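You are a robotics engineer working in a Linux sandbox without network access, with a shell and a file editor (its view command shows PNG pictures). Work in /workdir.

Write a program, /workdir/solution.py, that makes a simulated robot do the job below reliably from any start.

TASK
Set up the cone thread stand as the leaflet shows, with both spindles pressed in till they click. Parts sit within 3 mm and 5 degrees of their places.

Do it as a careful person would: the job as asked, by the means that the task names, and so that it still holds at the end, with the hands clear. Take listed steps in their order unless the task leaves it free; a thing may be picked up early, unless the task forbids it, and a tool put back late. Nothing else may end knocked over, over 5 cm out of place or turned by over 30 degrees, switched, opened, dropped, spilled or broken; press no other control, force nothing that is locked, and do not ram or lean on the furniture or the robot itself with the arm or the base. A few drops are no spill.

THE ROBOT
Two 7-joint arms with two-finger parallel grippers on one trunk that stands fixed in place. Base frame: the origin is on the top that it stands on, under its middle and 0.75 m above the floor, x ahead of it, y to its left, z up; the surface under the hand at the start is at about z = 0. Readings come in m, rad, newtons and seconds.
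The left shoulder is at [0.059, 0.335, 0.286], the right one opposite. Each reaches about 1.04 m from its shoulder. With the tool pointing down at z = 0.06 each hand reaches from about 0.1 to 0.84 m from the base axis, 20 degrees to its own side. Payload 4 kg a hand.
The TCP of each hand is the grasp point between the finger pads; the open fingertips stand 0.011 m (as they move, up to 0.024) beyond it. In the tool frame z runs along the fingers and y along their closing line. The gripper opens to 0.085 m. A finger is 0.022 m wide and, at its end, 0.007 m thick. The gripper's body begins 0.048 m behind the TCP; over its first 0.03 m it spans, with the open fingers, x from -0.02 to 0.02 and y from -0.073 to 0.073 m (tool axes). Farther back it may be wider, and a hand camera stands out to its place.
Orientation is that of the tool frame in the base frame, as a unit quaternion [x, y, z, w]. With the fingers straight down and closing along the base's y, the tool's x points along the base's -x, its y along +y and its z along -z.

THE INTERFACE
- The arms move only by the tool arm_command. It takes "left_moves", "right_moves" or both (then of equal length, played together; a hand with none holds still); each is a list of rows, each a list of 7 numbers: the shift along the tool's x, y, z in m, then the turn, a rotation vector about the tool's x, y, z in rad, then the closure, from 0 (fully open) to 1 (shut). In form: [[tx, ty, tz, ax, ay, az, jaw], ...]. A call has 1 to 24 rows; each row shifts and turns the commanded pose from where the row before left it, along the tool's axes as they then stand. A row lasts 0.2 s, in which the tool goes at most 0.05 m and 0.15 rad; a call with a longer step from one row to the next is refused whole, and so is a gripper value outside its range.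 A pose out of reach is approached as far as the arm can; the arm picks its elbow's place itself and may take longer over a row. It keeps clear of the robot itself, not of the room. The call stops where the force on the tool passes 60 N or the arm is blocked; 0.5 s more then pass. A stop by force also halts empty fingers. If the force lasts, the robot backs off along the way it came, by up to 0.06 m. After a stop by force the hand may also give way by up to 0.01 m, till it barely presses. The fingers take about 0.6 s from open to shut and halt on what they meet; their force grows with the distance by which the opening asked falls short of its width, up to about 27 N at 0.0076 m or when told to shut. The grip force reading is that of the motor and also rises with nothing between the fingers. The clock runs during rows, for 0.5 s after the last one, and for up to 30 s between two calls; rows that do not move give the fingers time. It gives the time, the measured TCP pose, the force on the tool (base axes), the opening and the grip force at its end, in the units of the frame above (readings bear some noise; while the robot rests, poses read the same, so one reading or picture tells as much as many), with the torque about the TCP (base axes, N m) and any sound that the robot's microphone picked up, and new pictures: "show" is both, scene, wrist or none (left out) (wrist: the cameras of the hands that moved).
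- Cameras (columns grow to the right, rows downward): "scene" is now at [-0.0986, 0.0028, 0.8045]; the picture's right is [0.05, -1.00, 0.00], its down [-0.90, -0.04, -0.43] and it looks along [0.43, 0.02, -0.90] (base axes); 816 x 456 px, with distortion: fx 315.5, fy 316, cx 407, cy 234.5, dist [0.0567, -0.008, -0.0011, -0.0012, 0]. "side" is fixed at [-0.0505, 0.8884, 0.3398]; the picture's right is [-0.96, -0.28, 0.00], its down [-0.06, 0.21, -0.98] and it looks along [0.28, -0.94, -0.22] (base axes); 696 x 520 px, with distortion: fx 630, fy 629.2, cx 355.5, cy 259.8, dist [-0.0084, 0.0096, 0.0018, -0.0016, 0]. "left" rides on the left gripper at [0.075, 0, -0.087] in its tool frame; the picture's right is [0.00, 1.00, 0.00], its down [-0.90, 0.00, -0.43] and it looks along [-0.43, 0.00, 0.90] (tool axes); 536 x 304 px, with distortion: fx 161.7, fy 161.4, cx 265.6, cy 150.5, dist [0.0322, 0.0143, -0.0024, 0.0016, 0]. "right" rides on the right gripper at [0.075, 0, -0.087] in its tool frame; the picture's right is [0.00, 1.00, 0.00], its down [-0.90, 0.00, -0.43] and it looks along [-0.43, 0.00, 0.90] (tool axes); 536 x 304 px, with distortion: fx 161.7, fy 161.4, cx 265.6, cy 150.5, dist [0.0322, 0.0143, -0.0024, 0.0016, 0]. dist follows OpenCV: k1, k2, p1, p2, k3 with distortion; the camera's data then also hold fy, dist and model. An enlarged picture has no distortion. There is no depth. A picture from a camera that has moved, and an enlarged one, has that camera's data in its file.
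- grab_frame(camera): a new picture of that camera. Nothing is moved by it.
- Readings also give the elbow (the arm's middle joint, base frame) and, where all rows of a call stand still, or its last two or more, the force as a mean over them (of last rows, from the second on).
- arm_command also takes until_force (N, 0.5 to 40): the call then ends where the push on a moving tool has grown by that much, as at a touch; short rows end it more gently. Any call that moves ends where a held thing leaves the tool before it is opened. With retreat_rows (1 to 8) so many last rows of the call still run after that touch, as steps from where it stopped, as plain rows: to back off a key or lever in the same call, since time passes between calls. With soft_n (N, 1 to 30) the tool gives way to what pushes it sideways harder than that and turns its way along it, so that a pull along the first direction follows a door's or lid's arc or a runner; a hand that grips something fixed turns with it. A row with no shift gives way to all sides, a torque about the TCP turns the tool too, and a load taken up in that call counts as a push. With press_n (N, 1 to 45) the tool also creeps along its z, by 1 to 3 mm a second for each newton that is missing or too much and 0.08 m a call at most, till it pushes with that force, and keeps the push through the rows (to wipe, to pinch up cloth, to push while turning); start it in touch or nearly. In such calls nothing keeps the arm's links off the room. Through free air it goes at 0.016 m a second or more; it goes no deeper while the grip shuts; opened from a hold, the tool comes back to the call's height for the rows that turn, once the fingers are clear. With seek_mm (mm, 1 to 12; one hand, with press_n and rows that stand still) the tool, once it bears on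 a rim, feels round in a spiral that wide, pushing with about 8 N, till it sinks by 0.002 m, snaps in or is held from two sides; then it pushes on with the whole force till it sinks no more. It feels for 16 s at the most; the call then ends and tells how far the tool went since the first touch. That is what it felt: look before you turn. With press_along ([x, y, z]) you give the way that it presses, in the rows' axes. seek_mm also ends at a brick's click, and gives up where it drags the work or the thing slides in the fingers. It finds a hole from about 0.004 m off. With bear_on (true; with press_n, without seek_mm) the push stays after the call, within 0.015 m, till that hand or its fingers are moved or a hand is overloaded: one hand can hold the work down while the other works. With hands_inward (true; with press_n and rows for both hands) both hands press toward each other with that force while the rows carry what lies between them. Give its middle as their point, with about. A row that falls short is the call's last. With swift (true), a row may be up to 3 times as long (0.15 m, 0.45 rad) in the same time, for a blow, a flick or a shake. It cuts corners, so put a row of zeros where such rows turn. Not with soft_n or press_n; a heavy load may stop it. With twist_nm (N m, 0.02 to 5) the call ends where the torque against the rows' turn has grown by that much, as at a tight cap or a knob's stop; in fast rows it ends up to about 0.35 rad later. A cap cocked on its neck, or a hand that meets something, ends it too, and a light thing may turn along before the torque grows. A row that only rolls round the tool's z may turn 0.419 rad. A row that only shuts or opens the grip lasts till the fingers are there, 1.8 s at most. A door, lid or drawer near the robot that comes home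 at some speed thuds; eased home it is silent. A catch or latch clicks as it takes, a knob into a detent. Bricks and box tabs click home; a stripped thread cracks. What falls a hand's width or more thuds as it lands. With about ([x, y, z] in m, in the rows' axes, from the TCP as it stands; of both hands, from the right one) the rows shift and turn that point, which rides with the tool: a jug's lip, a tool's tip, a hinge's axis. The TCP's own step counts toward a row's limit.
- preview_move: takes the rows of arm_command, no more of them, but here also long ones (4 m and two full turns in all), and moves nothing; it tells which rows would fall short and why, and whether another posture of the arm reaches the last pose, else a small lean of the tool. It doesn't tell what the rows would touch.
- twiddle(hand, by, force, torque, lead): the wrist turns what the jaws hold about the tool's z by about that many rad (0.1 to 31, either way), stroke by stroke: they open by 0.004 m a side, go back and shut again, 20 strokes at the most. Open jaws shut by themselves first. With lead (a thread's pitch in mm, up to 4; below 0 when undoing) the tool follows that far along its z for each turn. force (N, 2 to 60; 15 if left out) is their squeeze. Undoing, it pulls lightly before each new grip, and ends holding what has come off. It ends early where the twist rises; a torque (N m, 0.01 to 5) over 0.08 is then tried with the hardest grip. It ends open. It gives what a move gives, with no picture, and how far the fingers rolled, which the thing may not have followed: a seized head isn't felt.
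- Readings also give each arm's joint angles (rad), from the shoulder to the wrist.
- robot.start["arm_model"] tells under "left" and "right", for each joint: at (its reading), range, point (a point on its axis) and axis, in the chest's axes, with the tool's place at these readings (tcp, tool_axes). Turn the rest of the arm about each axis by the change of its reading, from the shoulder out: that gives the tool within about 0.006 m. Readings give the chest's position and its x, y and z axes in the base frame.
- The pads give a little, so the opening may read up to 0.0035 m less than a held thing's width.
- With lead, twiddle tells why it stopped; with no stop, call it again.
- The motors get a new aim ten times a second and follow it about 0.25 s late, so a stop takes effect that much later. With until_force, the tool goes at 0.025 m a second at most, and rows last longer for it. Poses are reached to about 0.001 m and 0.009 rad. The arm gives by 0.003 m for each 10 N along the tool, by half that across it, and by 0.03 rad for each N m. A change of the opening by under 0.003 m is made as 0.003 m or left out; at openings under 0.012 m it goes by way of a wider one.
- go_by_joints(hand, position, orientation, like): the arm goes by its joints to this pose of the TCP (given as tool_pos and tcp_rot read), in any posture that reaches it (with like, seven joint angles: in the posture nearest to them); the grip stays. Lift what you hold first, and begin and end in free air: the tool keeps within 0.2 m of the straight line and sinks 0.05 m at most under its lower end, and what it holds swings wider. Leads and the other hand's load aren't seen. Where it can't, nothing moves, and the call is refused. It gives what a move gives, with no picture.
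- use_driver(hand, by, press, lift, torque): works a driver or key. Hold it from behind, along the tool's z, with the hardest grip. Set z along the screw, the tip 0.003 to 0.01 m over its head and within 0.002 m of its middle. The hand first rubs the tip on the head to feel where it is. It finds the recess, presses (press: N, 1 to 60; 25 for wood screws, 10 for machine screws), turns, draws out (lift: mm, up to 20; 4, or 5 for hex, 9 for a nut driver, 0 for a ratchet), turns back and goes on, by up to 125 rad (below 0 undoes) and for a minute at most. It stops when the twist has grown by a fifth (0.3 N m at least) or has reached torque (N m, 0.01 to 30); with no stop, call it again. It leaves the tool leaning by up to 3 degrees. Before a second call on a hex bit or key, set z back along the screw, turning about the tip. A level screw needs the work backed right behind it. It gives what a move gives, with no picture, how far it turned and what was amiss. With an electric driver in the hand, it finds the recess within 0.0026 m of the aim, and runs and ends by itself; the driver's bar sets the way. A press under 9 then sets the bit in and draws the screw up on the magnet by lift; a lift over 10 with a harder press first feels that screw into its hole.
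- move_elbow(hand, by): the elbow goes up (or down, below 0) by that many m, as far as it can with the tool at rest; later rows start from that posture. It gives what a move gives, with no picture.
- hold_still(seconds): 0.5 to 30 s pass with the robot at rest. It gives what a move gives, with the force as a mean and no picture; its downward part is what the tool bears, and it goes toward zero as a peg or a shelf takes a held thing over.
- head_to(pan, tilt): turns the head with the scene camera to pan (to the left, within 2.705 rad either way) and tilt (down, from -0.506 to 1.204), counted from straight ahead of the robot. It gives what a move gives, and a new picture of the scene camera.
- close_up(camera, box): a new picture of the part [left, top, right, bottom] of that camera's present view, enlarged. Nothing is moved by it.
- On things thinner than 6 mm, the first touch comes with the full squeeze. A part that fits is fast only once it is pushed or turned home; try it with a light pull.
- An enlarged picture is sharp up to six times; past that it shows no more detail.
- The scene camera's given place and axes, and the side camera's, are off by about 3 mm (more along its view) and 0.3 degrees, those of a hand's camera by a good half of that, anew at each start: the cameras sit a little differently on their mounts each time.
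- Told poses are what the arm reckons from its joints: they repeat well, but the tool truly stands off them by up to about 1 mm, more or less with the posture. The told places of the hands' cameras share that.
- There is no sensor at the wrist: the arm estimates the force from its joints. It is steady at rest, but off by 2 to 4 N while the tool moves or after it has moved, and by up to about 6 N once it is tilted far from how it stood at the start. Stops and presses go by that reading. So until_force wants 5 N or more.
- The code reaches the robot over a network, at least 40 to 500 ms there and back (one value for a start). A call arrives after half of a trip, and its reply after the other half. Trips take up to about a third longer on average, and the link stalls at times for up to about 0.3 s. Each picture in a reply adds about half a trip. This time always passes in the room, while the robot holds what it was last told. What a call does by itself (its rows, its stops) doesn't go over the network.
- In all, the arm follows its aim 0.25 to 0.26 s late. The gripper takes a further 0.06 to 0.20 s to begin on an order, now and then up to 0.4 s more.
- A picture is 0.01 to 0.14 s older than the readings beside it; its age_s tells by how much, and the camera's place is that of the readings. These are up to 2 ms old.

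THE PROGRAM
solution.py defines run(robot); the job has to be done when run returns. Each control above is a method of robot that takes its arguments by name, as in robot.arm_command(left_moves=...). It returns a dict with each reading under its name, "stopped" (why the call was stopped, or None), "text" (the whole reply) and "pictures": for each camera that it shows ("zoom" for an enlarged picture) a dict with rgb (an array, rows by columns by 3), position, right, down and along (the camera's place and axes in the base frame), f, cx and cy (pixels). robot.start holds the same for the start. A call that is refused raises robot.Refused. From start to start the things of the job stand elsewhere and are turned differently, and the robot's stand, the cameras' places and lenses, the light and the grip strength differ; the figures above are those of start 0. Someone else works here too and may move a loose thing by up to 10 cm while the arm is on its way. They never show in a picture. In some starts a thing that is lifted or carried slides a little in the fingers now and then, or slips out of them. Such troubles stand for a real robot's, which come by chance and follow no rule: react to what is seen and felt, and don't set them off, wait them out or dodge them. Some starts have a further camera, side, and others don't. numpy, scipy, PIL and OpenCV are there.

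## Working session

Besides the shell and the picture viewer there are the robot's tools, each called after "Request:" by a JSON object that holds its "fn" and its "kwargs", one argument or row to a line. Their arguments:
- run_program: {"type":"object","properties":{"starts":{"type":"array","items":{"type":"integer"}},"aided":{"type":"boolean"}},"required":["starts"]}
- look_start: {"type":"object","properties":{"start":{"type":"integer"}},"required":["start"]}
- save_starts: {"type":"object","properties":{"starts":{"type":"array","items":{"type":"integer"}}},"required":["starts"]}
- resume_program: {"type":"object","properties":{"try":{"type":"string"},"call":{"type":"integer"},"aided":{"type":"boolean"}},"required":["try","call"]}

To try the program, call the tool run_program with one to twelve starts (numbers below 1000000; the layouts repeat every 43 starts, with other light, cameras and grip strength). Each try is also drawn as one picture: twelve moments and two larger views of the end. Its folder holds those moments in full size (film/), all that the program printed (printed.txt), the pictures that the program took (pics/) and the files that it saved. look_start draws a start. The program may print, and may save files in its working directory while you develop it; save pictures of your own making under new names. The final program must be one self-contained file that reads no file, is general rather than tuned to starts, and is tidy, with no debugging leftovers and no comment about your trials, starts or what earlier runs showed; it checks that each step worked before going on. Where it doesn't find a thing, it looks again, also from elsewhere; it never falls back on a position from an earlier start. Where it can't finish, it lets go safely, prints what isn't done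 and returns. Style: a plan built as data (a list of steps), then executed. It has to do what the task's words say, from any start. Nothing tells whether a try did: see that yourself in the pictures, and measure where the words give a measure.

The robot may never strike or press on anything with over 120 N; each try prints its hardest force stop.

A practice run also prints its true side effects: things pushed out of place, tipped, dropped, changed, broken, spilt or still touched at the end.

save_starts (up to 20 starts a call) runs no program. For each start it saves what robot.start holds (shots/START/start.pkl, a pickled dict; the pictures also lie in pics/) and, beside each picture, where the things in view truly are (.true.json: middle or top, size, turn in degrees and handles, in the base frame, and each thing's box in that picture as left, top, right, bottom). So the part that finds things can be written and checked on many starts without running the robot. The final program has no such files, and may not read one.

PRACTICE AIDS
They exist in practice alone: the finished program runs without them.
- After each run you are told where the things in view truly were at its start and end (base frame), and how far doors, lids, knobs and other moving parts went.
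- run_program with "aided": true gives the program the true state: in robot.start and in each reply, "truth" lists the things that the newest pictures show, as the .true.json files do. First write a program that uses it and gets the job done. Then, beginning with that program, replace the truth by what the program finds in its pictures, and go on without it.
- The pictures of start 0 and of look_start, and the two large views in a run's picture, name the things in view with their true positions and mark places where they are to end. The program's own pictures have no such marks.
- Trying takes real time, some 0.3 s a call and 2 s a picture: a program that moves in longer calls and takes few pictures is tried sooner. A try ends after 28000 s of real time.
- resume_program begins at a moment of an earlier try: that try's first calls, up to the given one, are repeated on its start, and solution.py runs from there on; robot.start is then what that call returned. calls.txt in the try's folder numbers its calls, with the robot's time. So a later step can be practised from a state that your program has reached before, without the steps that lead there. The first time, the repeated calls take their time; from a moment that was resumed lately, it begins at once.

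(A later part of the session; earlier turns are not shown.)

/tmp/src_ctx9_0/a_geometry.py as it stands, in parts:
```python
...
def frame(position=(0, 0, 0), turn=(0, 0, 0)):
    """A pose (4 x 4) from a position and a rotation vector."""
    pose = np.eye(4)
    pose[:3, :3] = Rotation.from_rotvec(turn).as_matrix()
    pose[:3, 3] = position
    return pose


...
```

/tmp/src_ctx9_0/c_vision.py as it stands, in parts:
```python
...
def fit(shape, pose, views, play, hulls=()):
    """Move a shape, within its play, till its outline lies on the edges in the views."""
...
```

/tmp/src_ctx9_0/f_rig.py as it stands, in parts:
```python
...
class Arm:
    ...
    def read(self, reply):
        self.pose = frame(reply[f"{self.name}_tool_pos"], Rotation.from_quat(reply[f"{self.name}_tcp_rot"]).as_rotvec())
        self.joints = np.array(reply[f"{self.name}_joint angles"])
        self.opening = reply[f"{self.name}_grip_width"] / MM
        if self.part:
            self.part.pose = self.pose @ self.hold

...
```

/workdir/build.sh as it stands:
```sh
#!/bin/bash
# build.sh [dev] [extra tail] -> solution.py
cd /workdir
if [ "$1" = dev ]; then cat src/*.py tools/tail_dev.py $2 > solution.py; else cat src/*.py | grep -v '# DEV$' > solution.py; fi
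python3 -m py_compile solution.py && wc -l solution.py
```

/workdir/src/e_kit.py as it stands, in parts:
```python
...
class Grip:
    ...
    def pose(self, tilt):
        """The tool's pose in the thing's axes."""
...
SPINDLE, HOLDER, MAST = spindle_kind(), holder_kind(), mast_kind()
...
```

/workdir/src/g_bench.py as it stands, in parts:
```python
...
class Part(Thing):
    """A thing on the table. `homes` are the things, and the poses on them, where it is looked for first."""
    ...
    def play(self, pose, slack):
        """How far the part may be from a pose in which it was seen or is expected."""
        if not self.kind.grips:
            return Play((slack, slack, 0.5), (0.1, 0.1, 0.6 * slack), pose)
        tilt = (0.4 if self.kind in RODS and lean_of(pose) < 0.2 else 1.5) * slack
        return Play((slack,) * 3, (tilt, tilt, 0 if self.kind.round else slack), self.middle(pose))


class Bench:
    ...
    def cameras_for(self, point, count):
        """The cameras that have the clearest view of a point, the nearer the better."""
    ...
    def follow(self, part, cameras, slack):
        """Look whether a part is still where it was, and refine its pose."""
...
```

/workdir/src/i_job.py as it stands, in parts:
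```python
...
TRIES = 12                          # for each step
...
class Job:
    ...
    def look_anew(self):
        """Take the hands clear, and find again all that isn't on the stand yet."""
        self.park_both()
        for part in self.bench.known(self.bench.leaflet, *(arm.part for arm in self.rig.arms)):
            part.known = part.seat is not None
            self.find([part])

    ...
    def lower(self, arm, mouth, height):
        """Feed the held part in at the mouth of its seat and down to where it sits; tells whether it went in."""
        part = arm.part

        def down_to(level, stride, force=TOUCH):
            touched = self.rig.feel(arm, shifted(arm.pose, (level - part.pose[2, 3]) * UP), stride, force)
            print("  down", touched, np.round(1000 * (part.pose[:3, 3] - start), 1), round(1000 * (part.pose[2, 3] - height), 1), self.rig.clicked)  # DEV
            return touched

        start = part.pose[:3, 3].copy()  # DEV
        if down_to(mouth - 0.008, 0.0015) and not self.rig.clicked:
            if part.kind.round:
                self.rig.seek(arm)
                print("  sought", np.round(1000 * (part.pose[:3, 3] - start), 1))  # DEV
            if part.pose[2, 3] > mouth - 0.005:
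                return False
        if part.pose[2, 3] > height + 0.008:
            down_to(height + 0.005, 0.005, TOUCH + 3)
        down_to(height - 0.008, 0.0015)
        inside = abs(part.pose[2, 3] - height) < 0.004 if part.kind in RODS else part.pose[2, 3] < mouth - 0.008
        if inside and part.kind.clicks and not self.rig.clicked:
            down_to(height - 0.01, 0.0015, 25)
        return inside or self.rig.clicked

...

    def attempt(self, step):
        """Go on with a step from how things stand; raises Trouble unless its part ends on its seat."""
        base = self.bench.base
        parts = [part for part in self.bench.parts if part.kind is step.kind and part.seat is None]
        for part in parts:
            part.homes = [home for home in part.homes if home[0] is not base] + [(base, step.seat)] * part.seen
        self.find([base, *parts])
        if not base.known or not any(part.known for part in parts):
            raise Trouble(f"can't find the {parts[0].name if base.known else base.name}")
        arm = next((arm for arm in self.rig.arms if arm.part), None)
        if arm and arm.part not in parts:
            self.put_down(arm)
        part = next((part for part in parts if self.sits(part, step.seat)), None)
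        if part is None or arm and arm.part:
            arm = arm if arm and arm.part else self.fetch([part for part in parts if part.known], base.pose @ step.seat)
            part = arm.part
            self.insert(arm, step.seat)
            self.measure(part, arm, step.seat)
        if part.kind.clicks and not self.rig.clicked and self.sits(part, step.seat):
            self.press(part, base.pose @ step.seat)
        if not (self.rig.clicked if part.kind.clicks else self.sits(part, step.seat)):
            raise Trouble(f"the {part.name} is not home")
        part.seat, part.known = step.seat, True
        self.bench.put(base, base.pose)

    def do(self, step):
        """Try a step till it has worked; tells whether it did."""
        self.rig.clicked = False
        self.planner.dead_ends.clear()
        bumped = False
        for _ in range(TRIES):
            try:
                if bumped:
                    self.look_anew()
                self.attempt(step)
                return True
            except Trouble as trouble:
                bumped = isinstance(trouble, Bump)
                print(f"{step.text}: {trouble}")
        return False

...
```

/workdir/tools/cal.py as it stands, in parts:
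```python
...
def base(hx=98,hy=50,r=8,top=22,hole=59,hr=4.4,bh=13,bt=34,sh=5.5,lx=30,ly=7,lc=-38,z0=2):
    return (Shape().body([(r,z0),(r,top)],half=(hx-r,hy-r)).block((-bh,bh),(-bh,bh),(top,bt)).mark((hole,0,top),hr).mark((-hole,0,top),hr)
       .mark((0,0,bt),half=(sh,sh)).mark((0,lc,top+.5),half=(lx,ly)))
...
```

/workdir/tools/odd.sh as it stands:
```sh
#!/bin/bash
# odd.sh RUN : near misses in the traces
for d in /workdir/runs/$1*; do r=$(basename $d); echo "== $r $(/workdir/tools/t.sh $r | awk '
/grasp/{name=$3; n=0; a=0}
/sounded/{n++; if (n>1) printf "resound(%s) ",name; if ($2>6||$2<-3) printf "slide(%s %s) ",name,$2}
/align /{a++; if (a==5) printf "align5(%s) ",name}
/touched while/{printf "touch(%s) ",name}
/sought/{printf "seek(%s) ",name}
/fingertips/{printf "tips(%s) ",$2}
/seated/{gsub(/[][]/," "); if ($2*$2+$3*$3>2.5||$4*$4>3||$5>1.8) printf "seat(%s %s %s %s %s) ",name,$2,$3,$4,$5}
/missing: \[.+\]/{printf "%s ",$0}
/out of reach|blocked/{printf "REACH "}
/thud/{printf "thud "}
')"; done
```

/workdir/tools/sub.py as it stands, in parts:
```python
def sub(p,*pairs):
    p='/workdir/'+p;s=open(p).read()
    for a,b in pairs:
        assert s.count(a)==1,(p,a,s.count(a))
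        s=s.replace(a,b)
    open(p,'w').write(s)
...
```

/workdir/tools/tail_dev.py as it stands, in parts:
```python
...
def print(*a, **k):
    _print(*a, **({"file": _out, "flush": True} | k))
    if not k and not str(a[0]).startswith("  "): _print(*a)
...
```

```bash
cd /workdir && cat src/f_rig.py
```

```text
# ---------------------------------------------------------------- the robot

RELEASE = 20                # mm by which the fingers open to let go
TOUCH = 7                   # N


class Trouble(Exception):
    """Something went otherwise than planned; the step can be tried anew."""


class Bump(Trouble):
    """An arm ran into something that it didn't know to be there."""


class Arm:
    """One arm: its newest readings, and the part that it holds (`hold` is that part's pose in the tool's axes)."""

    def __init__(self, name, start):
        chest = frame(start["chest position"], Rotation.from_matrix(np.transpose(start["chest axes"])).as_rotvec())
        self.name = name
        self.chain = Chain(start["arm_model"][name], chest)
        self.side = np.sign(self.chain.shoulder[1])
        self.column = rod(self.chain.shoulder * [1, 1, 0], self.chain.shoulder, 57)
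        self.asked = WIDE_OPEN
        self.part = self.grasp = self.hold = self.gripped = None
        self.read(start)

    def read(self, reply):
        self.pose = frame(reply[f"{self.name}_tool_pos"], Rotation.from_quat(reply[f"{self.name}_tcp_rot"]).as_rotvec())
        self.joints = np.array(reply[f"{self.name}_joint angles"])
        self.opening = reply[f"{self.name}_grip_width"] / MM
        if self.part:
            self.part.pose = self.pose @ self.hold

    def body(self, joints=None):
        """The arm's solids from the table to the fingers; the wrist, which bears the camera, comes last."""
        points, _, tool = (each[0] for each in self.chain.forward(self.joints if joints is None else joints))
        tool = self.pose if joints is None else tool
        return [self.column, rod(points[1], points[3], 56), rod(points[3], points[5], 50),
                Thing(fingers(round(self.opening)), tool), Thing(WRIST, tool)]


class Camera:
    """A camera's lens, where it is said to sit, and by how much that has been found to be off (`mend`)."""

    def __init__(self, name, picture, arm=None):
        self.name, self.arm = name, arm
        self.lens = np.array([[picture["f"], 0, picture["cx"]], [0, picture.get("fy", picture["f"]), picture["cy"]],
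                              [0, 0, 1]], float)
        self.dist = np.array(picture.get("dist", np.zeros(5)), float)
        self.size = np.array(picture["rgb"].shape[1::-1])
        self.mount = (inverse(arm.pose) if arm else frame()) @ self.told(picture)
        self.mend = frame()
        self.doubt = 2 * MM if arm else 6 * MM

    @staticmethod
    def told(picture):
        axes = np.transpose([picture["right"], picture["down"], picture["along"]])
        return frame(picture["position"], Rotation.from_matrix(axes).as_rotvec())

    @property
    def pose(self):
        return (self.arm.pose if self.arm else frame()) @ self.mount @ self.mend

    def box(self, points):
        """The part of the picture to enlarge so as to show these points, or None where they are out of it."""
        local = carry(inverse(self.pose), points)
        local = local[local[:, 2] > 0.02]
        if not len(local):
            return None
        flat = np.clip(local / local[:, 2:], -2, 2)
        pixels = cv2.projectPoints(flat, np.zeros(3), np.zeros(3), self.lens, self.dist)[0][:, 0]
        low, high = np.clip([pixels.min(0), pixels.max(0)], 0, self.size)
        if (high - low).min() < 4:
            return None
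        span = self.size * max(((high - low) / self.size).max(), 1 / 6)
        low = np.clip((low + high - span) / 2, 0, self.size - span)
        return [int(round(edge)) for edge in (*low, *(low + span))]


class Rig:
    """The robot's controls, in terms of poses."""

    def __init__(self, robot):
        self.robot = robot
        self.arms = [Arm(name, robot.start) for name in HANDS]
        pictures = robot.start["pictures"]
        self.scene = Camera("scene", pictures["scene"])
        self.cameras = {arm: Camera(arm.name, pictures[arm.name], arm) for arm in self.arms}
        self.head = [HEAD_FOOT, rod(0.08 * UP, self.scene.pose[:3, 3] * [1, 0, 0.85] - [0.04, 0, 0], 26)]
        self.clicked = False

    def other(self, arm):
        return self.arms[1 - self.arms.index(arm)]

    def call(self, control, **arguments):
        try:
            reply = getattr(self.robot, control)(**arguments)
        except self.robot.Refused as refusal:
            raise Trouble(f"{control} was refused: {refusal}") from refusal
        if "left_tool_pos" in reply:
            for arm in self.arms:
                arm.read(reply)
        self.clicked |= bool(re.search(r"heard:.*(snap|click)", reply["text"]))
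        return reply

    def turn_head(self, pan, tilt):
        self.scene.mount = Camera.told(self.call("head_to", pan=pan, tilt=tilt)["pictures"]["scene"])

    def look(self, camera, points, margin=0.0):
        """An enlarged view of some points and a margin round them, or None if the camera doesn't face them."""
        box = camera.box((np.asarray(points)[:, None] + margin * np.vstack([np.eye(3), -np.eye(3)])).reshape(-1, 3))
        if box is None:
            return None
        picture = self.call("close_up", camera=camera.name, box=box)["pictures"]["zoom"]
        view = View(camera, picture, Camera.told(picture) @ camera.mend, camera.doubt)
        solids = [solid for arm in self.arms for solid in arm.body()[:-1 if arm is camera.arm else None]]
        view.screen = view.screened(hulls_of([HEAD_FOOT, *solids]))
        return view

    def calibrate(self, arm):
        """Find how a hand's camera sits, from where it sees the open fingers."""
        camera = self.cameras[arm]
        view = self.look(camera, carry(arm.pose, OPEN_PADS.edges[OPEN_PADS.edges[:, 0, 2] > -0.015, 0]), 5 * MM)
        view.screen[:], view.doubt = np.inf, 0
        match = fit(OPEN_PADS, arm.pose, [view], Play((2, 2, 2), (0.1, 0.1, 0.1), arm.pose))
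        if match.quality > 0.45:
            camera.mend = camera.mend @ inverse(view.pose) @ arm.pose @ inverse(match.pose) @ view.pose
            camera.doubt = MM

    @staticmethod
    def rows(arm, poses):
        return [[*(inverse(a) @ b)[:3, 3].tolist(), *turn_between(a, b).tolist(), 1 - arm.asked / WIDE_OPEN]
                for a, b in zip([arm.pose, *poses], poses)]

    def reaches(self, arm, poses):
        """Whether the robot expects to get through a path without falling short."""
        picks = np.unique(np.linspace(0, len(poses) - 1, 24).round().astype(int))
        reply = self.call("preview_move", **{f"{arm.name}_moves": self.rows(arm, [poses[index] for index in picks])})
        return "every row is in reach" in reply["text"]

    def play(self, arm, poses, **options):
        """Take the tool through poses, a row each; tells whether a touch ended the move (with until_force)."""
        rows = self.rows(arm, poses)
        for first in range(0, len(rows), 24):
            reply = self.call("arm_command", **{f"{arm.name}_moves": rows[first:first + 24]}, **options)
            stopped = reply["stopped"] or ""
            if arm.part and ("left the tool" in stopped or arm.opening < arm.asked + 2):
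                part, arm.part = arm.part, None
                part.known = False
                self.set_fingers(arm, arm.gripped + RELEASE)
                raise Trouble(f"the {part.name} slipped out of the fingers")
            if stopped and options:
                return True
            if "force" in stopped:
                raise Bump(f"the {arm.name} arm ran into something")
            if stopped or "out of reach" in reply["text"]:
                raise Trouble(f"the {arm.name} arm fell short: {stopped or 'out of reach'}")
        return False

    def go(self, arm, target, stride=0.03, **options):
        return self.play(arm, line(arm.pose, target, stride), **options)

    def feel(self, arm, target, stride, force=TOUCH):
        """Go toward a target till something is touched; tells whether it was."""
        return self.go(arm, target, stride, until_force=force)

    def swing(self, arm, posture):
        """Take an arm straight to a posture by its joints, in a few stages."""
        stages = np.linspace(arm.joints, posture, 6)[1:]
        for joints, tool in zip(stages, arm.chain.forward(stages)[2]):
            self.call("go_by_joints", hand=arm.name, position=tool[:3, 3].tolist(), like=joints.tolist(),
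                      orientation=Rotation.from_matrix(tool[:3, :3]).as_quat().tolist())

    def seek(self, arm):
        """Feel round for the hole on whose rim the held part stands."""
        self.play(arm, [arm.pose] * 2, press_n=8, seek_mm=4, press_along=(-UP @ arm.pose[:3, :3]).tolist())

    def set_fingers(self, arm, opening):
        arm.asked = float(np.clip(opening, 0, WIDE_OPEN))
        self.play(arm, [arm.pose])
```

```bash
cd /workdir && grep -n -E "^#(11[5-9]|12[0-9]|13[0-9]|140) " runs/033_start26/trace.txt | cut -c1-420; sed -n '130,141p' runs/033_start26/calls.txt | cut -c1-400
```

```text
106:#115 t=174 cpu=59 left 8 {'until_force': 7} [0.4661, -0.0641, 0.0391] F [0.5, -1.7, 0.3] w 0.0237 q [1.2, 1.1, 0.5, 1.0, -0.0, 1.3, -2.2]  
108:#117 t=178 cpu=59 left 14 {'until_force': 7} [0.4662, -0.0652, 0.0265] F [-1.2, -1.6, 4.9] w 0.0237 q [1.2, 1.2, 0.5, 1.0, -0.0, 1.3, -2.2]  
110:#118 t=179 cpu=59 left 1 {} [0.4658, -0.0651, 0.0267] F [-1.5, -1.9, 5.1] w 0.0081 q [1.2, 1.2, 0.5, 1.0, -0.0, 1.3, -2.2]  
111:#119 t=180 cpu=59 left 3 {} [0.4666, -0.0648, 0.056] F [-0.4, -0.1, -1.1] w 0.0081 q [1.2, 1.1, 0.5, 1.0, -0.0, 1.4, -2.2]  
112:#120 preview_move ['every row is in reach']
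113:#121 t=186 cpu=60 left 24 {} [0.2203, -0.0128, 0.1785] F [0.7, -1.3, -0.2] w 0.0081 q [0.3, 0.7, -0.1, 2.0, -0.9, 1.2, -0.4]  
114:#122 t=188 cpu=60 left 2 {} [0.2063, -0.0081, 0.1263] F [1.2, -0.6, 0.7] w 0.0081 q [0.3, 0.8, -0.1, 2.1, -1.0, 1.1, -0.3]  
116:#125 t=190 cpu=60 left 2 {'until_force': 7} [0.2128, -0.0165, 0.1272] F [-0.3, -0.1, -0.6] w 0.0081 q [0.4, 0.8, -0.1, 2.0, -1.0, 1.1, -0.3]  
117:#126 t=193 cpu=60 left 19 {'until_force': 7} [0.212, -0.0157, 0.0915] F [0.6, 0.1, 1.1] w 0.0081 q [0.4, 0.9, -0.1, 2.0, -1.0, 1.1, -0.3] stopped in row 14 (left hand): the force on the tool changed by as much as was asked; the  
119:#127 t=194 cpu=60 left 1 {} [0.2119, -0.0156, 0.0969] F [-0.4, 0.0, -2.2] w 0.0081 q [0.4, 0.9, -0.1, 2.0, -1.0, 1.1, -0.3]  
125:#131 t=197 cpu=60 left 3 {'until_force': 7} [0.2082, -0.0062, 0.0938] F [0.4, -1.8, -0.9] w 0.0081 q [0.3, 0.9, -0.1, 2.1, -1.0, 1.1, -0.2]  
126:#132 t=198 cpu=60 left 1 {'until_force': 7} [0.2084, -0.0063, 0.0947] F [0.5, -1.0, -1.2] w 0.0081 q [0.3, 0.9, -0.1, 2.1, -1.0, 1.1, -0.2]  
132:#136 t=200 cpu=60 left 2 {'until_force': 7} [0.2095, -0.0057, 0.0936] F [0.1, -0.4, -0.5] w 0.0078 q [0.3, 0.9, -0.1, 2.1, -1.0, 1.1, -0.2]  
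133:#137 t=201 cpu=60 left 8 {'until_force': 7} [0.2091, -0.0059, 0.0934] F [0.2, -0.6, 0.9] w 0.0078 q [0.3, 0.9, -0.1, 2.1, -1.0, 1.1, -0.2] stopped in row 4 (left hand): the force on the tool changed by as much as was asked; the c 
135:#138 t=216 cpu=60 left 2 {'press_n': 8, 'seek_mm': 4, 'press_along': [0.8913877147872821, -0.0072458842018129355, 0.4531836703682527]} [0.2093, -0.0048, 0.0896] F [3.2, -5.9, -2.4] w 0.0081 q [0.3, 0.9, -0.1, 2.1, -1.0, 1.1, -0.2] stopped in row 2 (left hand): it sank and bears again, or is held from two sides; the comm ['the left tool went since the first touch: [0.0003, 0.0016, -0.0036]', 'heard: snap']
137:#139 t=218 cpu=60 left 2 {} [0.2073, -0.0028, 0.1092] F [1.6, 1.5, 0.5] w 0.0 q [0.3, 0.9, -0.1, 2.1, -1.0, 1.1, -0.2] stopped in row 2 (left hand): the held thing left the tool; the commanded pose is now the  
138:#140 t=219 cpu=60 left 1 {} [0.2077, -0.0026, 0.1071] F [-0.2, 0.5, -0.3] w 0.0281 q [0.3, 0.9, -0.1, 2.1, -1.0, 1.1, -0.2]  
130 195.0 s close_up
131 196.6 s arm_command
132 197.5 s arm_command
133 197.7 s close_up
134 198.1 s close_up
135 198.5 s close_up
136 199.8 s arm_command
137 201.4 s arm_command
138 215.9 s arm_command
139 217.8 s arm_command
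140 219.2 s arm_command
141 219.5 s preview_move
```

```bash
cd /workdir && cat tools/sf.py; OMP_NUM_THREADS=1 python3 tools/sf.py 033_start26 184 188 191
```

```text
# sf.py START|RUN_start fit indices... -> /tmp/o.png
exec(open('/workdir/tools/dev.py').read())
L=Log(sys.argv[1]);ims=[]
for a in sys.argv[2:]:
    if a[0]=='v': ims.append(L.view(int(a[1:])).rgb.astype(np.uint8))
    else: ims+=L.draw(int(a.rstrip('r')),refit=a.endswith('r'))
sheet([cv2.resize(i,(530,300),interpolation=cv2.INTER_AREA) if i.shape[1]>540 else i[:, :530] for i in ims],'/tmp/o.png')
```

View /tmp/o.png

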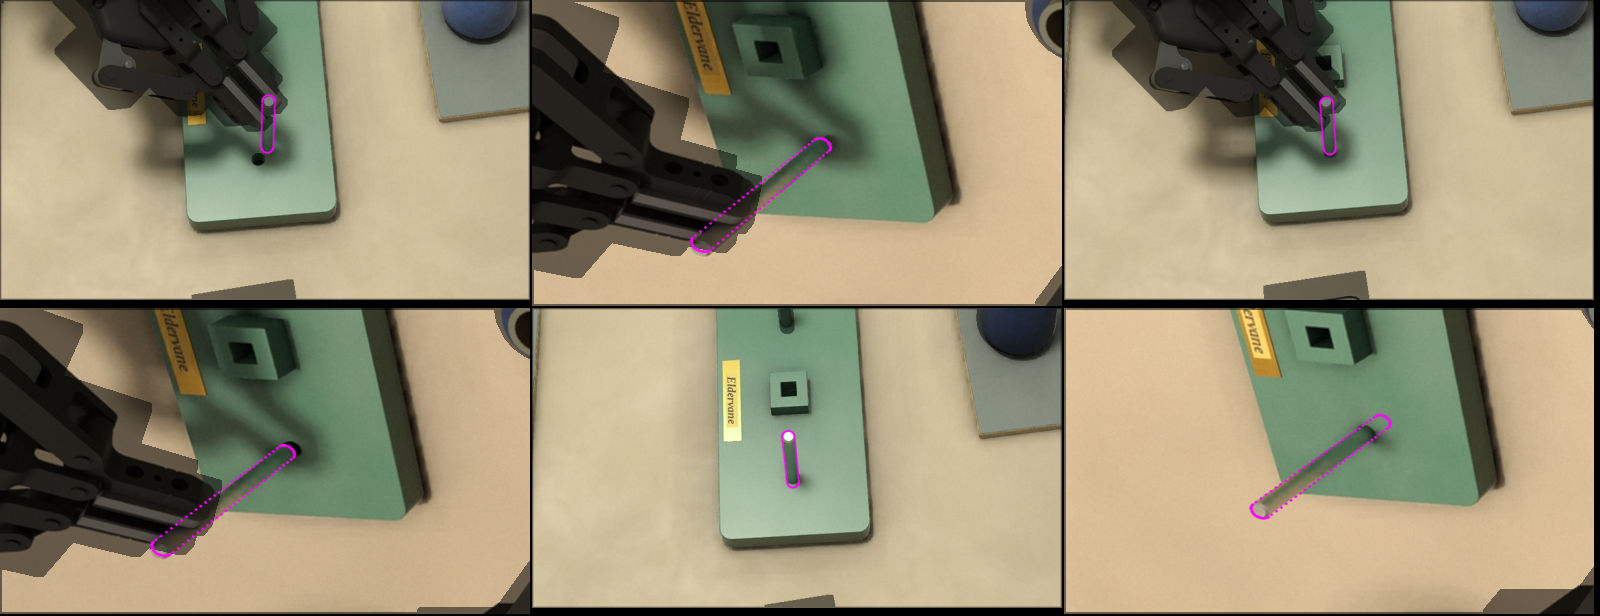

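```bash
cd /workdir && python3 - <<'E'
exec(open('tools/sub.py').read())
sub('src/i_job.py',
('''            if part.pose[2, 3] > mouth - 0.005:
                return False
''','''            if part.pose[2, 3] > mouth - 0.005:
                return self.rig.clicked
'''),
('''    def attempt(self, step):
''','''    def attempt(self, step, again):
'''),
('''        arm = next((arm for arm in self.rig.arms if arm.part), None)
        if arm and arm.part not in parts:''','''        if again:
            self.bench.follow(base, self.bench.cameras_for(base.pose[:3, 3], 2), 4)
        arm = next((arm for arm in self.rig.arms if arm.part), None)
        if arm and arm.part not in parts:'''),
('''        for _ in range(TRIES):
            try:
                if bumped:
                    self.look_anew()
                self.attempt(step)
''','''        for count in range(TRIES):
            try:
                if bumped:
                    self.look_anew()
                self.attempt(step, count > 0)
'''))
E
tools/odd.sh 033; tools/odd.sh 032; tools/t.sh 033_start3 | grep -n -B12 -A3 "no way to carry" | cut -c1-200
```

```text
== 033_start14 
== 033_start21 
== 033_start26 thud seek(spindle) 
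== 033_start3 thud 
== 033_start33 
== 033_start38 thud resound(mast) resound(mast) align5(mast) 
== 033_start41 thud seat(blue 1.54 1.76 0.58 0.4) 
== 033_start9 thud 
== 032_start44 
== 032_start46 slide(spindle -3.2) thud 
== 032_start47 thud 
== 032_start48 seat(blue 1.31 -0.99 -0.41 0.3) thud seat(mast -0.14 -1.14 2.01 0.5) 
207-#294 t=330  right 1 [0.4303, -0.329, 0.0592] F [0.1, 0.5, 0.7] w 0.0772  
208-#295 t=332  right 8 uf [0.4247, -0.355, 0.0302] F [-0.5, 0.1, 0.6] w 0.0772  
209- fit281 follow RED_CONE ['r140'] q0.79/0.79 [0.79] [0.9] at [428.1 -408. 28.4] moved [0.4 0.4 0.7] lean 94.5
210-#297 t=333  right 1 uf [0.4257, -0.355, 0.0303] F [-0.2, 0.3, 0.3] w 0.0772  
211- grasp right red cone tilt 55 cost 4.0
212-#298 t=334  right 1 [0.4255, -0.3549, 0.0309] F [-1.0, 1.3, 2.2] w 0.0472  
213-#299 t=336  right 3 [0.4255, -0.3547, 0.0631] F [1.4, 1.2, -0.7] w 0.0472  
214-#301 t=361  right 24 [0.4291, -0.3936, 0.3238] F [3.4, -0.7, -3.7] w 0.0472  
215-#302 t=364  right 10 [0.4007, -0.5041, 0.0854] F [3.9, 0.2, -3.6] w 0.0472  
216-#303 t=368  right 23 uf [0.4003, -0.5047, 0.0548] F [4.7, -1.2, -2.8] w 0.0472  STOP19 the force on the tool cha
217-#304 t=369  right 1 [0.4003, -0.5046, 0.0547] F [4.6, -1.1, -3.2] w 0.068  
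218-#305 t=371  right 4 [0.4009, -0.57, 0.1007] F [2.8, -1.6, -4.6] w 0.068  
219:set the red cone on the left holder: no way to carry the red cone to its place
220-#306 t=372  right 1 [0.4011, -0.5695, 0.1006] F [2.9, -1.6, -4.4] w 0.076  
221-#308 t=376  right 12 [0.4195, -0.5096, 0.1424] F [1.6, 1.9, -0.8] w 0.076  
222- fit282 follow RED_CONE ['r141', 's142'] q0.73/0.72 [0.82 0.64] [1. 1.] at [400. -498.5 0.9] moved [-0.1 -1. -1.2] lean 0.5
```

```bash
cd /workdir && cat src/h_planner.py
```

```text
# ---------------------------------------------------------------- planning moves

STATIONS = ((0.35, 0.37), (0.30, 0.58), (0.36, 0.14), (0.42, 0.30))     # x, and y to a hand's own side
STANDOFF = frame(-0.08 * UP)                                            # from a grasp, along the tool
LIFT = 0.032                                                            # that frees a part from a rack
SHOVES = (0.03, 0.07, 0.11)                                             # how far a part may be pushed
RUN_UP = 0.02                                                           # from how far behind it
SIDEWAYS = 1.05                                                         # how far to each side the room is free
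LEVERS = np.array([0.5, 0.6, 0.35, 0.5, 0.25, 0.3, 0.12])               # how far each joint moves the hand, per rad


def placed(balls, poses):
    """Balls (x, y, z, radius), carried to each of many poses."""
    centres = balls[:, :3] @ poses[:, :3, :3].transpose(0, 2, 1) + poses[:, None, :3, 3]
    return np.concatenate([centres, np.broadcast_to(balls[:, 3:], (*centres.shape[:2], 1))], 2)


def strung(starts, ends, radius, count):
    """A row of balls from each start to its end."""
    centres = np.linspace(starts, ends, count, axis=1)
    return np.concatenate([centres, np.full((*centres.shape[:2], 1), radius)], 2)


def gaps(balls, things, far=0.03):
    """For each row of balls, its gap to each thing; gaps wider than `far` aren't told apart."""
    table = np.full((len(balls), len(things)), far)
    lows, highs = balls[..., :3] - balls[..., 3:] - far, balls[..., :3] + balls[..., 3:] + far
    lowest, highest = lows.min(1), highs.max(1)
    for index, thing in enumerate(things):
        corners = np.concatenate(hulls_of([thing]))
        low, high = corners.min(0), corners.max(0)
        rows = np.flatnonzero(((lowest < high) & (highest > low)).all(1))
        row, ball = np.nonzero(((lows[rows] < high) & (highs[rows] > low)).all(2))
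        if len(row):
            near = balls[rows[row], ball]
            np.minimum.at(table[:, index], rows[row], thing.distance(near[:, :3]) - near[:, 3])
    return table


def gap_to_table(balls):
    return (balls[..., 2] - balls[..., 3]).min(-1)


def hand_at(tools, opening):
    """The balls that stand in for a hand, at each of many poses."""
    return placed(np.vstack([fingers(round(opening)).balls, WRIST.balls]), tools)


def hand_fits(tools, opening, things):
    """At which of many poses a hand is clear of the table and of some things."""
    hand = hand_at(tools, opening)
    return np.column_stack([gap_to_table(hand), gaps(hand, things, far=MM)]).min(1) > 0.5 * MM


def gaps_to_line(balls, starts, ends):
    """For each row of balls, its gap to a straight line."""
    span = (ends - starts)[:, None]
    offsets = balls[..., :3] - starts[:, None]
    share = np.clip((offsets * span).sum(2) / (span * span).sum(2), 0, 1)
    return (np.linalg.norm(offsets - share[..., None] * span, axis=2) - balls[..., 3]).min(1)


@dataclass
class Grasp:
    """A way for one arm to take a part, and the pose that the part is then taken to be in."""
    arm: Arm
    grip: Grip
    tilt: float
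    start: np.ndarray
    cost: float

    @property
    def pose(self):
        return self.grip.pose(self.tilt)

    def aim(self, pose):
        """Where the tool goes for the part at a pose."""
        return shifted(pose, self.grip.poise) @ self.pose

    def hold(self, seen):
        """The part's pose in the tool's axes once the fingers have centred it, from where it was seen in them."""
        off = seen @ self.pose
        return frame(off[:3, 3] * [1, 0, 1], turn_between(frame(), off) * [0, 1, 0]) @ inverse(self.pose)


class Planner:
    """Chooses grasps and paths that the arms can reach and that keep clear of everything."""

    def __init__(self, rig, bench):
        self.rig, self.bench = rig, bench
        self.rng = np.random.default_rng(0)
        self.dead_ends = []     # grasps with which a part, once lifted, could not be brought where it should go

    def station(self, arm, index=0):
        """A pose in which a hand waits, clear of the work, and looks down on the table."""
        x, out = STATIONS[index]
        if index == 0 and self.bench.base.known:
            out = max(out, arm.side * self.bench.base.pose[1, 3] + 0.31)
        return frame((x, arm.side * out, 0.37)) @ DOWN

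    @staticmethod
    def posture(arm, tool, flip=False):
        """The joint angles with which an arm reaches a pose, elbow up, and whether it does."""
        (joints,), (reached,) = arm.chain.solve(tool[None], arm.chain.postures(tool[None], flip))
        return joints, reached

    def room(self, arm, tools, joints, opening, things, other_joints=None):
        """For each pose, the gaps of hand and arm to table and room, to the robot's own body and to each thing."""
        points = arm.chain.forward(joints)[0]
        hand = hand_at(tools, opening)
        links = np.concatenate([strung(points[:, 1], points[:, 3], 0.056, 8)[:, 2:],
                                strung(points[:, 3], points[:, 5], 0.05, 7)], 1)
        whole = np.concatenate([hand, links], 1)
        body = np.column_stack([gaps(hand, [arm.column]), gaps_to_line(hand, points[:, 1], points[:, 3]) - 0.056,
                                gaps(whole, self.rig.head + self.rig.other(arm).body(other_joints))])
        bounds = np.minimum(gap_to_table(whole), SIDEWAYS - (np.abs(whole[..., 1]) + whole[..., 3]).max(1))
        return np.column_stack([bounds, body.min(1) - 3 * MM, gaps(whole, things)])

    def rate(self, arm, tools, opening, things, rise, part=None):
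        """What each tool pose costs in awkwardness and tightness; infinite where the hand can't get to it,
        back off from it or rise from it. The `part` is in the way too, but for the rise."""
        costs = np.full(len(tools), np.inf)
        waiting, _ = self.posture(self.rig.other(arm), self.station(self.rig.other(arm)))
        every = things + [part] * bool(part)
        stages = [(tools @ blend(frame(), STANDOFF, share), every) for share in (0, 1, 0.5)]
        stages += [(shifted(tools, height * UP), things) for height in np.arange(rise, 0.01, -0.04)]
        for flip in (False, True):
            rows = np.flatnonzero(tools[:, 2, 2] < 0.15)
            seeds, cost = arm.chain.postures(tools, flip), np.zeros(len(tools))
            for stage, (poses, obstacles) in enumerate(stages):
                if len(rows):
                    joints, reached = arm.chain.solve(poses[rows], seeds[rows])
                    keep = reached & (arm.chain.margin(joints) > 0.05)
                    rows, joints = rows[keep], joints[keep]
                if len(rows):
                    room = self.room(arm, poses[rows], joints, opening, obstacles, waiting)
                    cost[rows] = np.maximum(cost[rows], 2 * (np.clip(1 - room[:, 1:] / 0.025, 0, 1) ** 2).sum(1)
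                                            + 5 * np.maximum(0.4 - arm.chain.margin(joints), 0))
                    seeds[rows] = seeds[rows] if stage else joints
                    rows = rows[room.min(1) > 0.5 * MM]
            cost += (2 * flip + 1 + tools[:, 2, 2] + 5 * np.maximum(0.5 - np.abs(seeds[:, 5]), 0)
                     + 0.12 * np.abs(seeds - arm.joints).max(1) + 0.3 * np.abs(seeds[:, 4])
                     + 7 * np.maximum(-arm.side * tools[:, 1, 3] - 0.08, 0))
            costs[rows] = np.minimum(costs[rows], cost[rows])
        return costs

    def rate_placing(self, arm, goals, rise, grips, width, things):
        """As rate, for tool poses in a part's axes (rows) and goals at which it is let go (columns).
        Those that the hand hides from the head cost more."""
        tools = (goals @ grips[:, None]).reshape(-1, 4, 4)
        spots, eye = np.tile(goals[:, :3, 3], (len(grips), 1)), self.rig.scene.pose[None, :3, 3]
        hidden = np.clip(1 - gaps_to_line(hand_at(tools, width), spots, eye) / 0.02, 0, 1)
        costs = self.rate(arm, tools, width + RELEASE, things, rise) + hidden
        return costs.reshape(len(grips), -1)

    def picks(self, starts, kind, things, part=None):
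        """For each arm and grip: tool poses in a part's axes, and what each (row) costs at each start (column)."""
        for arm, grip in itertools.product(self.rig.arms, kind.grips):
            poses = np.array([grip.pose(tilt) for tilt in grip.tilts])
            tools = (shifted(starts, grip.poise) @ poses[:, None]).reshape(-1, 4, 4)
            skew, lying = np.abs(tools[:, 2, 1]), np.tile(np.abs(starts[:, 2, 2]) < 0.8, len(poses))
            fits = np.flatnonzero(lying & (skew < 0.12) if grip.pinch else skew < 0.8)
            fits = fits[hand_fits(tools[fits], grip.width, things)]
            costs = np.full(len(tools), np.inf)
            costs[fits] = self.rate(arm, tools[fits], grip.opening, things, LIFT, part) + 4 * skew[fits] + grip.cost
            yield arm, grip, poses, costs.reshape(len(poses), -1)

    def grasps(self, part, goals, rise=LIFT, ignored=None, starts=None):
        """The ways to take a part, where it is or from other starts, that let it be set down at one of the goals;
        the best first."""
        others, there = self.bench.known(part, ignored), part if starts is None else None
        starts = part.guises() if there else starts
        found = []
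        for arm, grip, poses, costs in self.picks(starts, part.kind, others, there):
            costs[[grip.tilts.index(end.tilt) for end in self.dead_ends if (end.arm, end.grip) == (arm, grip)]] = np.inf
            rows = np.isfinite(costs).any(1)
            if rows.any() and len(goals):
                costs[rows] += self.rate_placing(arm, goals, rise, poses[rows], grip.width, others).min(1)[:, None]
                found += [Grasp(arm, grip, grip.tilts[row], starts[column], costs[row, column])
                          for row, column in np.argwhere(np.isfinite(costs))]
        return sorted(found, key=lambda grasp: grasp.cost)

    def placings(self, arm, goals, rise):
        """The goals at which an arm can set down what it holds, the best first."""
        if not len(goals):
            return []
        costs = self.rate_placing(arm, goals, rise, inverse(arm.hold)[None], arm.gripped, self.bench.known(arm.part))[0]
        return [goals[index] for index in np.argsort(costs) if np.isfinite(costs[index])]

    def loose(self, part):
        """The other parts that lie about on the table, the nearest first."""
        others = [other for other in self.bench.known(part)
                  if other.kind.grips and other.seat is None and not other.racked]
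        return sorted(others, key=lambda other: apart(other.pose, part.pose)[0])

    def on_seat(self, part, goal):
        """A loose part that takes up the room that a part needs at its goal, if there is one."""
        balls = placed(part.shape.balls, np.array([shifted(goal, height * UP) for height in (0, 0.03, 0.06)]))
        return next((other for other in self.loose(part) if gaps(balls, [other]).min() < 5 * MM), None)

    def spare_places(self, part, stance, goal=None):
        """Poses in which a part could be put down in a stance, on free table between the kit's outer ends;
        if there are any, those from which it is easy to take on to its goal."""
        things = self.bench.known()
        (near, right), (far, left) = self.bench.zone(0.14, 0.45, 0.06)
        spots = np.mgrid[near:far:0.02, max(right - 0.2, -0.55):left:0.02, 0:1].reshape(3, -1).T
        room = gaps(np.column_stack([spots, np.zeros(len(spots))])[:, None], things, far=0.1).min(1)
        reach = np.min([np.abs(np.linalg.norm((spots - arm.chain.shoulder)[:, :2], axis=1) - 0.38)
                        for arm in self.rig.arms], 0)
        chosen = []
        for spot in spots[np.argsort(0.3 * reach + 0.1 * np.abs(spots[:, 1]) - room)]:
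            if len(chosen) < 7 and all(np.linalg.norm(spot - other) > 0.08 for other in chosen):
                chosen.append(spot)
        places = np.array([frame(spot + 2 * MM * UP, heading * UP) @ stance @ spun(spin)
                           for spot in chosen for heading in circle(12) for spin in (0, np.pi)])
        places = places[gaps(placed(part.shape.balls, places), self.bench.known(part)).min(1) > 0.015]
        if goal is None or not len(places):
            return places
        onward = self.grasps(part, part.kind.turned(goal), part.kind.rise(goal), starts=places)
        easy = np.array([grasp.start for grasp in onward if grasp.cost < onward[0].cost + 2] or places)
        return places[(np.abs(places[:, None] - easy)[..., 2:] < MM).all((2, 3)).any(1)]

    def pushers(self, radius):
        """Poses of the shut hand from which, going along x, it runs into a ball that rests on the origin."""
        def drawn():
            tip = frame((-radius - RUN_UP, self.rng.uniform(-0.012, 0.012), 0), self.rng.normal(0, [0.45, 0.45, 0]))
            roll = self.rng.choice(circle(4)) + self.rng.normal(0, 0.2)
            return tip @ DOWN @ spun(roll) @ frame(-MM * fingertip(0) * UP)

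        tools = np.array([drawn() for _ in range(600)])
        tools[:, 2, 3] += 0.4 * radius - gap_to_table(placed(fingers(0).balls, tools))
        ends = np.array([[[-0.1, 0, radius]], [[0, 0, radius]]])
        return tools[gaps_to_line(placed(fingers(0).balls, tools), *ends) < 0.3 * radius]

    def shoves(self, part):
        """Ways to push a part into the open, the best first: an arm, the tool's pose behind the part, and its push."""
        others = self.bench.known(part)
        things = [*others, *self.rig.head, *(arm.column for arm in self.rig.arms)]
        balls = placed(part.shape.balls, part.pose[None])[0]
        decks = [0] + [MM * other.kind.deck for other in others if gaps(balls[None], [other]).min() < 5 * MM]
        floor = min(decks, key=lambda deck: abs(deck - gap_to_table(balls)))
        feet = balls[gap_to_table(balls[:, None]) < gap_to_table(balls) + 6 * MM]
        pushers, found = self.pushers(feet[:, 3].max()), []
        for heading, length in itertools.product(circle(16) + np.arctan2(part.pose[1, 2], part.pose[0, 2]), SHOVES):
            way = spun(heading)[:3, 0]
            slide = np.array([shifted(part.pose, run * way) for run in np.linspace(0, length, 8)])
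            room, end = gaps(placed(part.shape.balls, slide), things), part.middle(slide[-1])[:3, 3]
            if (room < np.minimum(room[0], 3 * MM) - 2 * MM).any() or end[0] < 0.11 or abs(end[1]) > 0.54:
                continue
            x, y, _, _ = feet[np.argmin(feet[:, :3] @ way - feet[:, 3])]
            tools, push = frame((x, y, floor), heading * UP) @ pushers, (length + RUN_UP) * way
            for run in np.arange(0, length + RUN_UP, 0.01):
                tools = tools[hand_fits(shifted(tools, run * way), 0, things)]
            for arm in self.rig.arms:
                costs = np.maximum(self.rate(arm, tools[:60], 0, others, 0, part),
                                   self.rate(arm, shifted(tools[:60], push), 0, others, 0))
                if np.isfinite(costs).any():
                    picks = self.picks(shifted(part.guises(), length * way), part.kind, others)
                    onward = min(20, *(pick[-1].min() for pick in picks))
                    found.append((costs.min() + onward, arm, tools[costs.argmin()], push))
        return [shove[1:] for shove in sorted(found, key=lambda shove: shove[0])]

    @staticmethod
    def track(arm, start, poses):
        """The joint angles that an arm takes along a path from a posture, or None if it can't follow it."""
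        joints, limit = [start], np.clip(arm.chain.margin(start) - 0.005, -0.02, 0.02)
        for pose in poses:
            (angles,), (reached,) = arm.chain.solve(pose[None], joints[-1][None], 8)
            if not reached or arm.chain.margin(angles) < limit or np.abs(angles - joints[-1]).max() > 0.6:
                return None
            joints.append(angles)
        return np.array(joints[1:])

    def clearance(self, arm, joints):
        """As room, for rows of joint angles, and counting what the hand holds; gives the tool's poses too."""
        tools, things = arm.chain.forward(joints)[2], self.bench.known(arm.part)
        room = self.room(arm, tools, joints, arm.opening, things)
        if arm.part:
            load = placed(arm.part.shape.balls, tools @ arm.hold)
            body = gaps(load, [arm.column, *self.rig.head, *self.rig.other(arm).body()]).min(1)
            room = np.minimum(room, np.column_stack([gap_to_table(load), body, gaps(load, things)]))
        return tools, room

    @staticmethod
    def vias(arm, joints, span):
        """A posture, and others within a span above and round it through which the arm may leave or reach it."""
        count = int(650 * span ** 2)
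        rng, spread = np.random.default_rng(0), np.linspace(0, 1, count)[:, None]
        seeds = joints + spread * rng.normal(size=(count, 7)) * [0, 0, 0, 0, 0.25, 0.3, 0.3]
        tools, tool = arm.chain.forward(seeds)[2], arm.chain.forward(joints)[2][0]
        backward = rng.random((count, 1))
        ways = (1 - backward) * UP - backward * tool[:3, 2] + spread * rng.normal(size=(count, 3)) * [0.9, 0.9, 0]
        tools[:, :3, 3] = tool[:3, 3] + rng.uniform(0.03, span, (count, 1)) * unit(ways)
        return np.vstack([joints, np.clip(arm.chain.solve(tools, seeds)[0], arm.chain.low + 0.1, arm.chain.high - 0.1)])

    def ways(self, arm, end, lowest, span):
        """Clear ways by the joints to a posture, of three straight legs, the best first; as tool poses and their gaps.

        The gap that a pose should keep grows with its distance from both ends; a way costs more the less it keeps,
        and the farther it takes a load from the open table."""
        ends, end_room = self.clearance(arm, np.array([arm.joints, end]))
        to_table, to_body, to_thing = (0.7, lowest, 5), (0.05, 0.015, 20), (0.15, 0.025, 30)
        slope, ample, price = np.transpose([to_table, to_body] + [to_thing] * (end_room.shape[1] - 2))
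        least = np.minimum(end_room - MM, 0)

        def tightness(starts, stops, count):
            tools, room = self.clearance(arm, np.linspace(starts, stops, count).reshape(-1, 7))
            away = np.linalg.norm((tools[:, None] - ends)[..., :3, :] * [0.05, 0.05, 0.05, 1], axis=(2, 3))
            wanted = np.minimum((least + slope * away[..., None]).min(1), ample)
            costs = np.where(room < np.minimum(wanted, 0.25 * wanted), np.inf, price * np.maximum(wanted - room, 0))
            spots = tools[:, :2, 3]
            astray = np.linalg.norm(spots - np.clip(spots, *self.bench.zone(0.1, 0.45, 0.2)), axis=1) if arm.part else 0
            return (costs.max(1) + 5 * astray).reshape(count, -1).max(0)

        outs, ins = self.vias(arm, arm.joints, span), self.vias(arm, end, span)
        leaving, arriving = (tightness(vias[0], vias, 10) + np.linalg.norm((vias - vias[0]) * LEVERS, axis=1)
                             for vias in (outs, ins))
        costs = leaving[:, None] + np.linalg.norm((outs[:, None] - ins) * LEVERS, axis=2) + arriving
        checked = np.zeros(costs.shape, bool)
        while checked.sum() < 60 and np.isfinite(costs.min()):
            a, b = np.unravel_index(costs.argmin(), costs.shape)
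            if checked[a, b]:
                joints = np.vstack([joint_line(*pair) for pair in itertools.pairwise([outs[0], outs[a], ins[b], end])])
                tools, room = self.clearance(arm, joints)
                yield tools, room[:, 1:].min(1)
            extra = 1 if checked[a, b] else tightness(outs[a], ins[b], len(joint_line(outs[a], ins[b])))[0]
            for alike in (costs[a], costs[:, b]):
                alike += 0.25 * min(extra, 0.4)
            costs[a, b], checked[a, b] = np.inf if checked[a, b] else costs[a, b] + extra, True

    def route(self, arm, target, onward=()):
        """A clear path to a target from which the poses `onward` can be reached, or None."""
        lowest = 0.1 if self.bench.leaflet.known else 0.29
        ends = [joints for joints, reached in (self.posture(arm, target, flip) for flip in (False, True))
                if reached and self.passable(arm, joints, [target], onward)]
        ends.sort(key=lambda joints: np.abs(joints - arm.joints).sum())
        for span, end in itertools.product((0.28, 0.5), ends):
            for tools, room in itertools.islice(self.ways(arm, end, lowest, span), 6):
                path = thinned([arm.pose, *tools[1:-1], target], np.clip(room[1:], 0.012, 0.03 if arm.part else 0.04))
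                if self.passable(arm, arm.joints, path, onward) and self.rig.reaches(arm, [*path, *onward]):
                    return path
        return None

    def way_out(self, arm, posture):
        """A clear path up into free air, from where the joints can swing straight to a posture."""
        for tool in sorted(arm.chain.forward(self.vias(arm, arm.joints, 0.5))[2], key=lambda tool: -tool[2, 3]):
            path = line(arm.pose, tool, 0.02)
            if self.passable(arm, arm.joints, path, ()):
                swing = joint_line(self.track(arm, arm.joints, path)[-1], posture)
                if self.clearance(arm, swing)[1].min() > 0.025:
                    return path
        raise Trouble(f"no way for the {arm.name} hand to its station")

    def passable(self, arm, start, path, onward):
        """Whether the arm can follow a path from a posture without touching anything, and go on from there;
        only then may what it holds meet other things."""
        joints = self.track(arm, start, [*path, *onward])
        if joints is None:
            return False
        room = self.clearance(arm, np.vstack([start, joints[:len(path)]]))[1]
        bare = self.room(arm, np.array([*path, *onward]), joints, arm.opening, self.bench.known(arm.part))
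        return (room > np.minimum(room[0] - MM, 0)).all() and bare[len(path) - 1:].min() > 0


def joint_line(start, stop):
    """Postures from one straight to another, closely spaced."""
    return np.linspace(start, stop, 2 + int(np.abs(stop - start) @ LEVERS / 0.03))


def thinned(poses, strides):
    """A path through poses, after the first, in steps of about the stride that is given for each stretch."""
    sizes = [max(distance / stride, angle / min(4 * stride, 0.14))
             for (distance, angle), stride in zip(map(apart, poses, poses[1:]), strides)]
    run = np.concatenate([[0], np.cumsum(sizes) + 1e-9 * np.arange(1, len(poses))])
    marks = np.interp(np.linspace(0, run[-1], int(np.ceil(run[-1])) + 1)[1:], run, np.arange(len(poses)))
    return [blend(poses[int(mark - 1e-9)], poses[int(mark - 1e-9) + 1], mark - int(mark - 1e-9)) for mark in marks]
```

```bash
cd /workdir && ./build.sh dev /tmp/exp.py && cat > /tmp/e.py <<'E'
exec(open('/workdir/tools/dev.py').read())
P=Part('mast',MAST)
m=fit(MAST.shape,frame(),[],P.play(frame(),4),[])
print(m, m.quality, m.likeness)
E
python3 /tmp/e.py
```

```text
2123 solution.py
Match(pose=array([[1., 0., 0., 0.],
       [0., 1., 0., 0.],
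       [0., 0., 1., 0.],
       [0., 0., 0., 1.]]), spread=array([0.004, 0.004, 0.004, 0.028, 0.028, 0.07 ]), shown=array([], dtype=float64), agreed=array([], dtype=float64), toned=array([], dtype=float64)) 0.0 0.0
```

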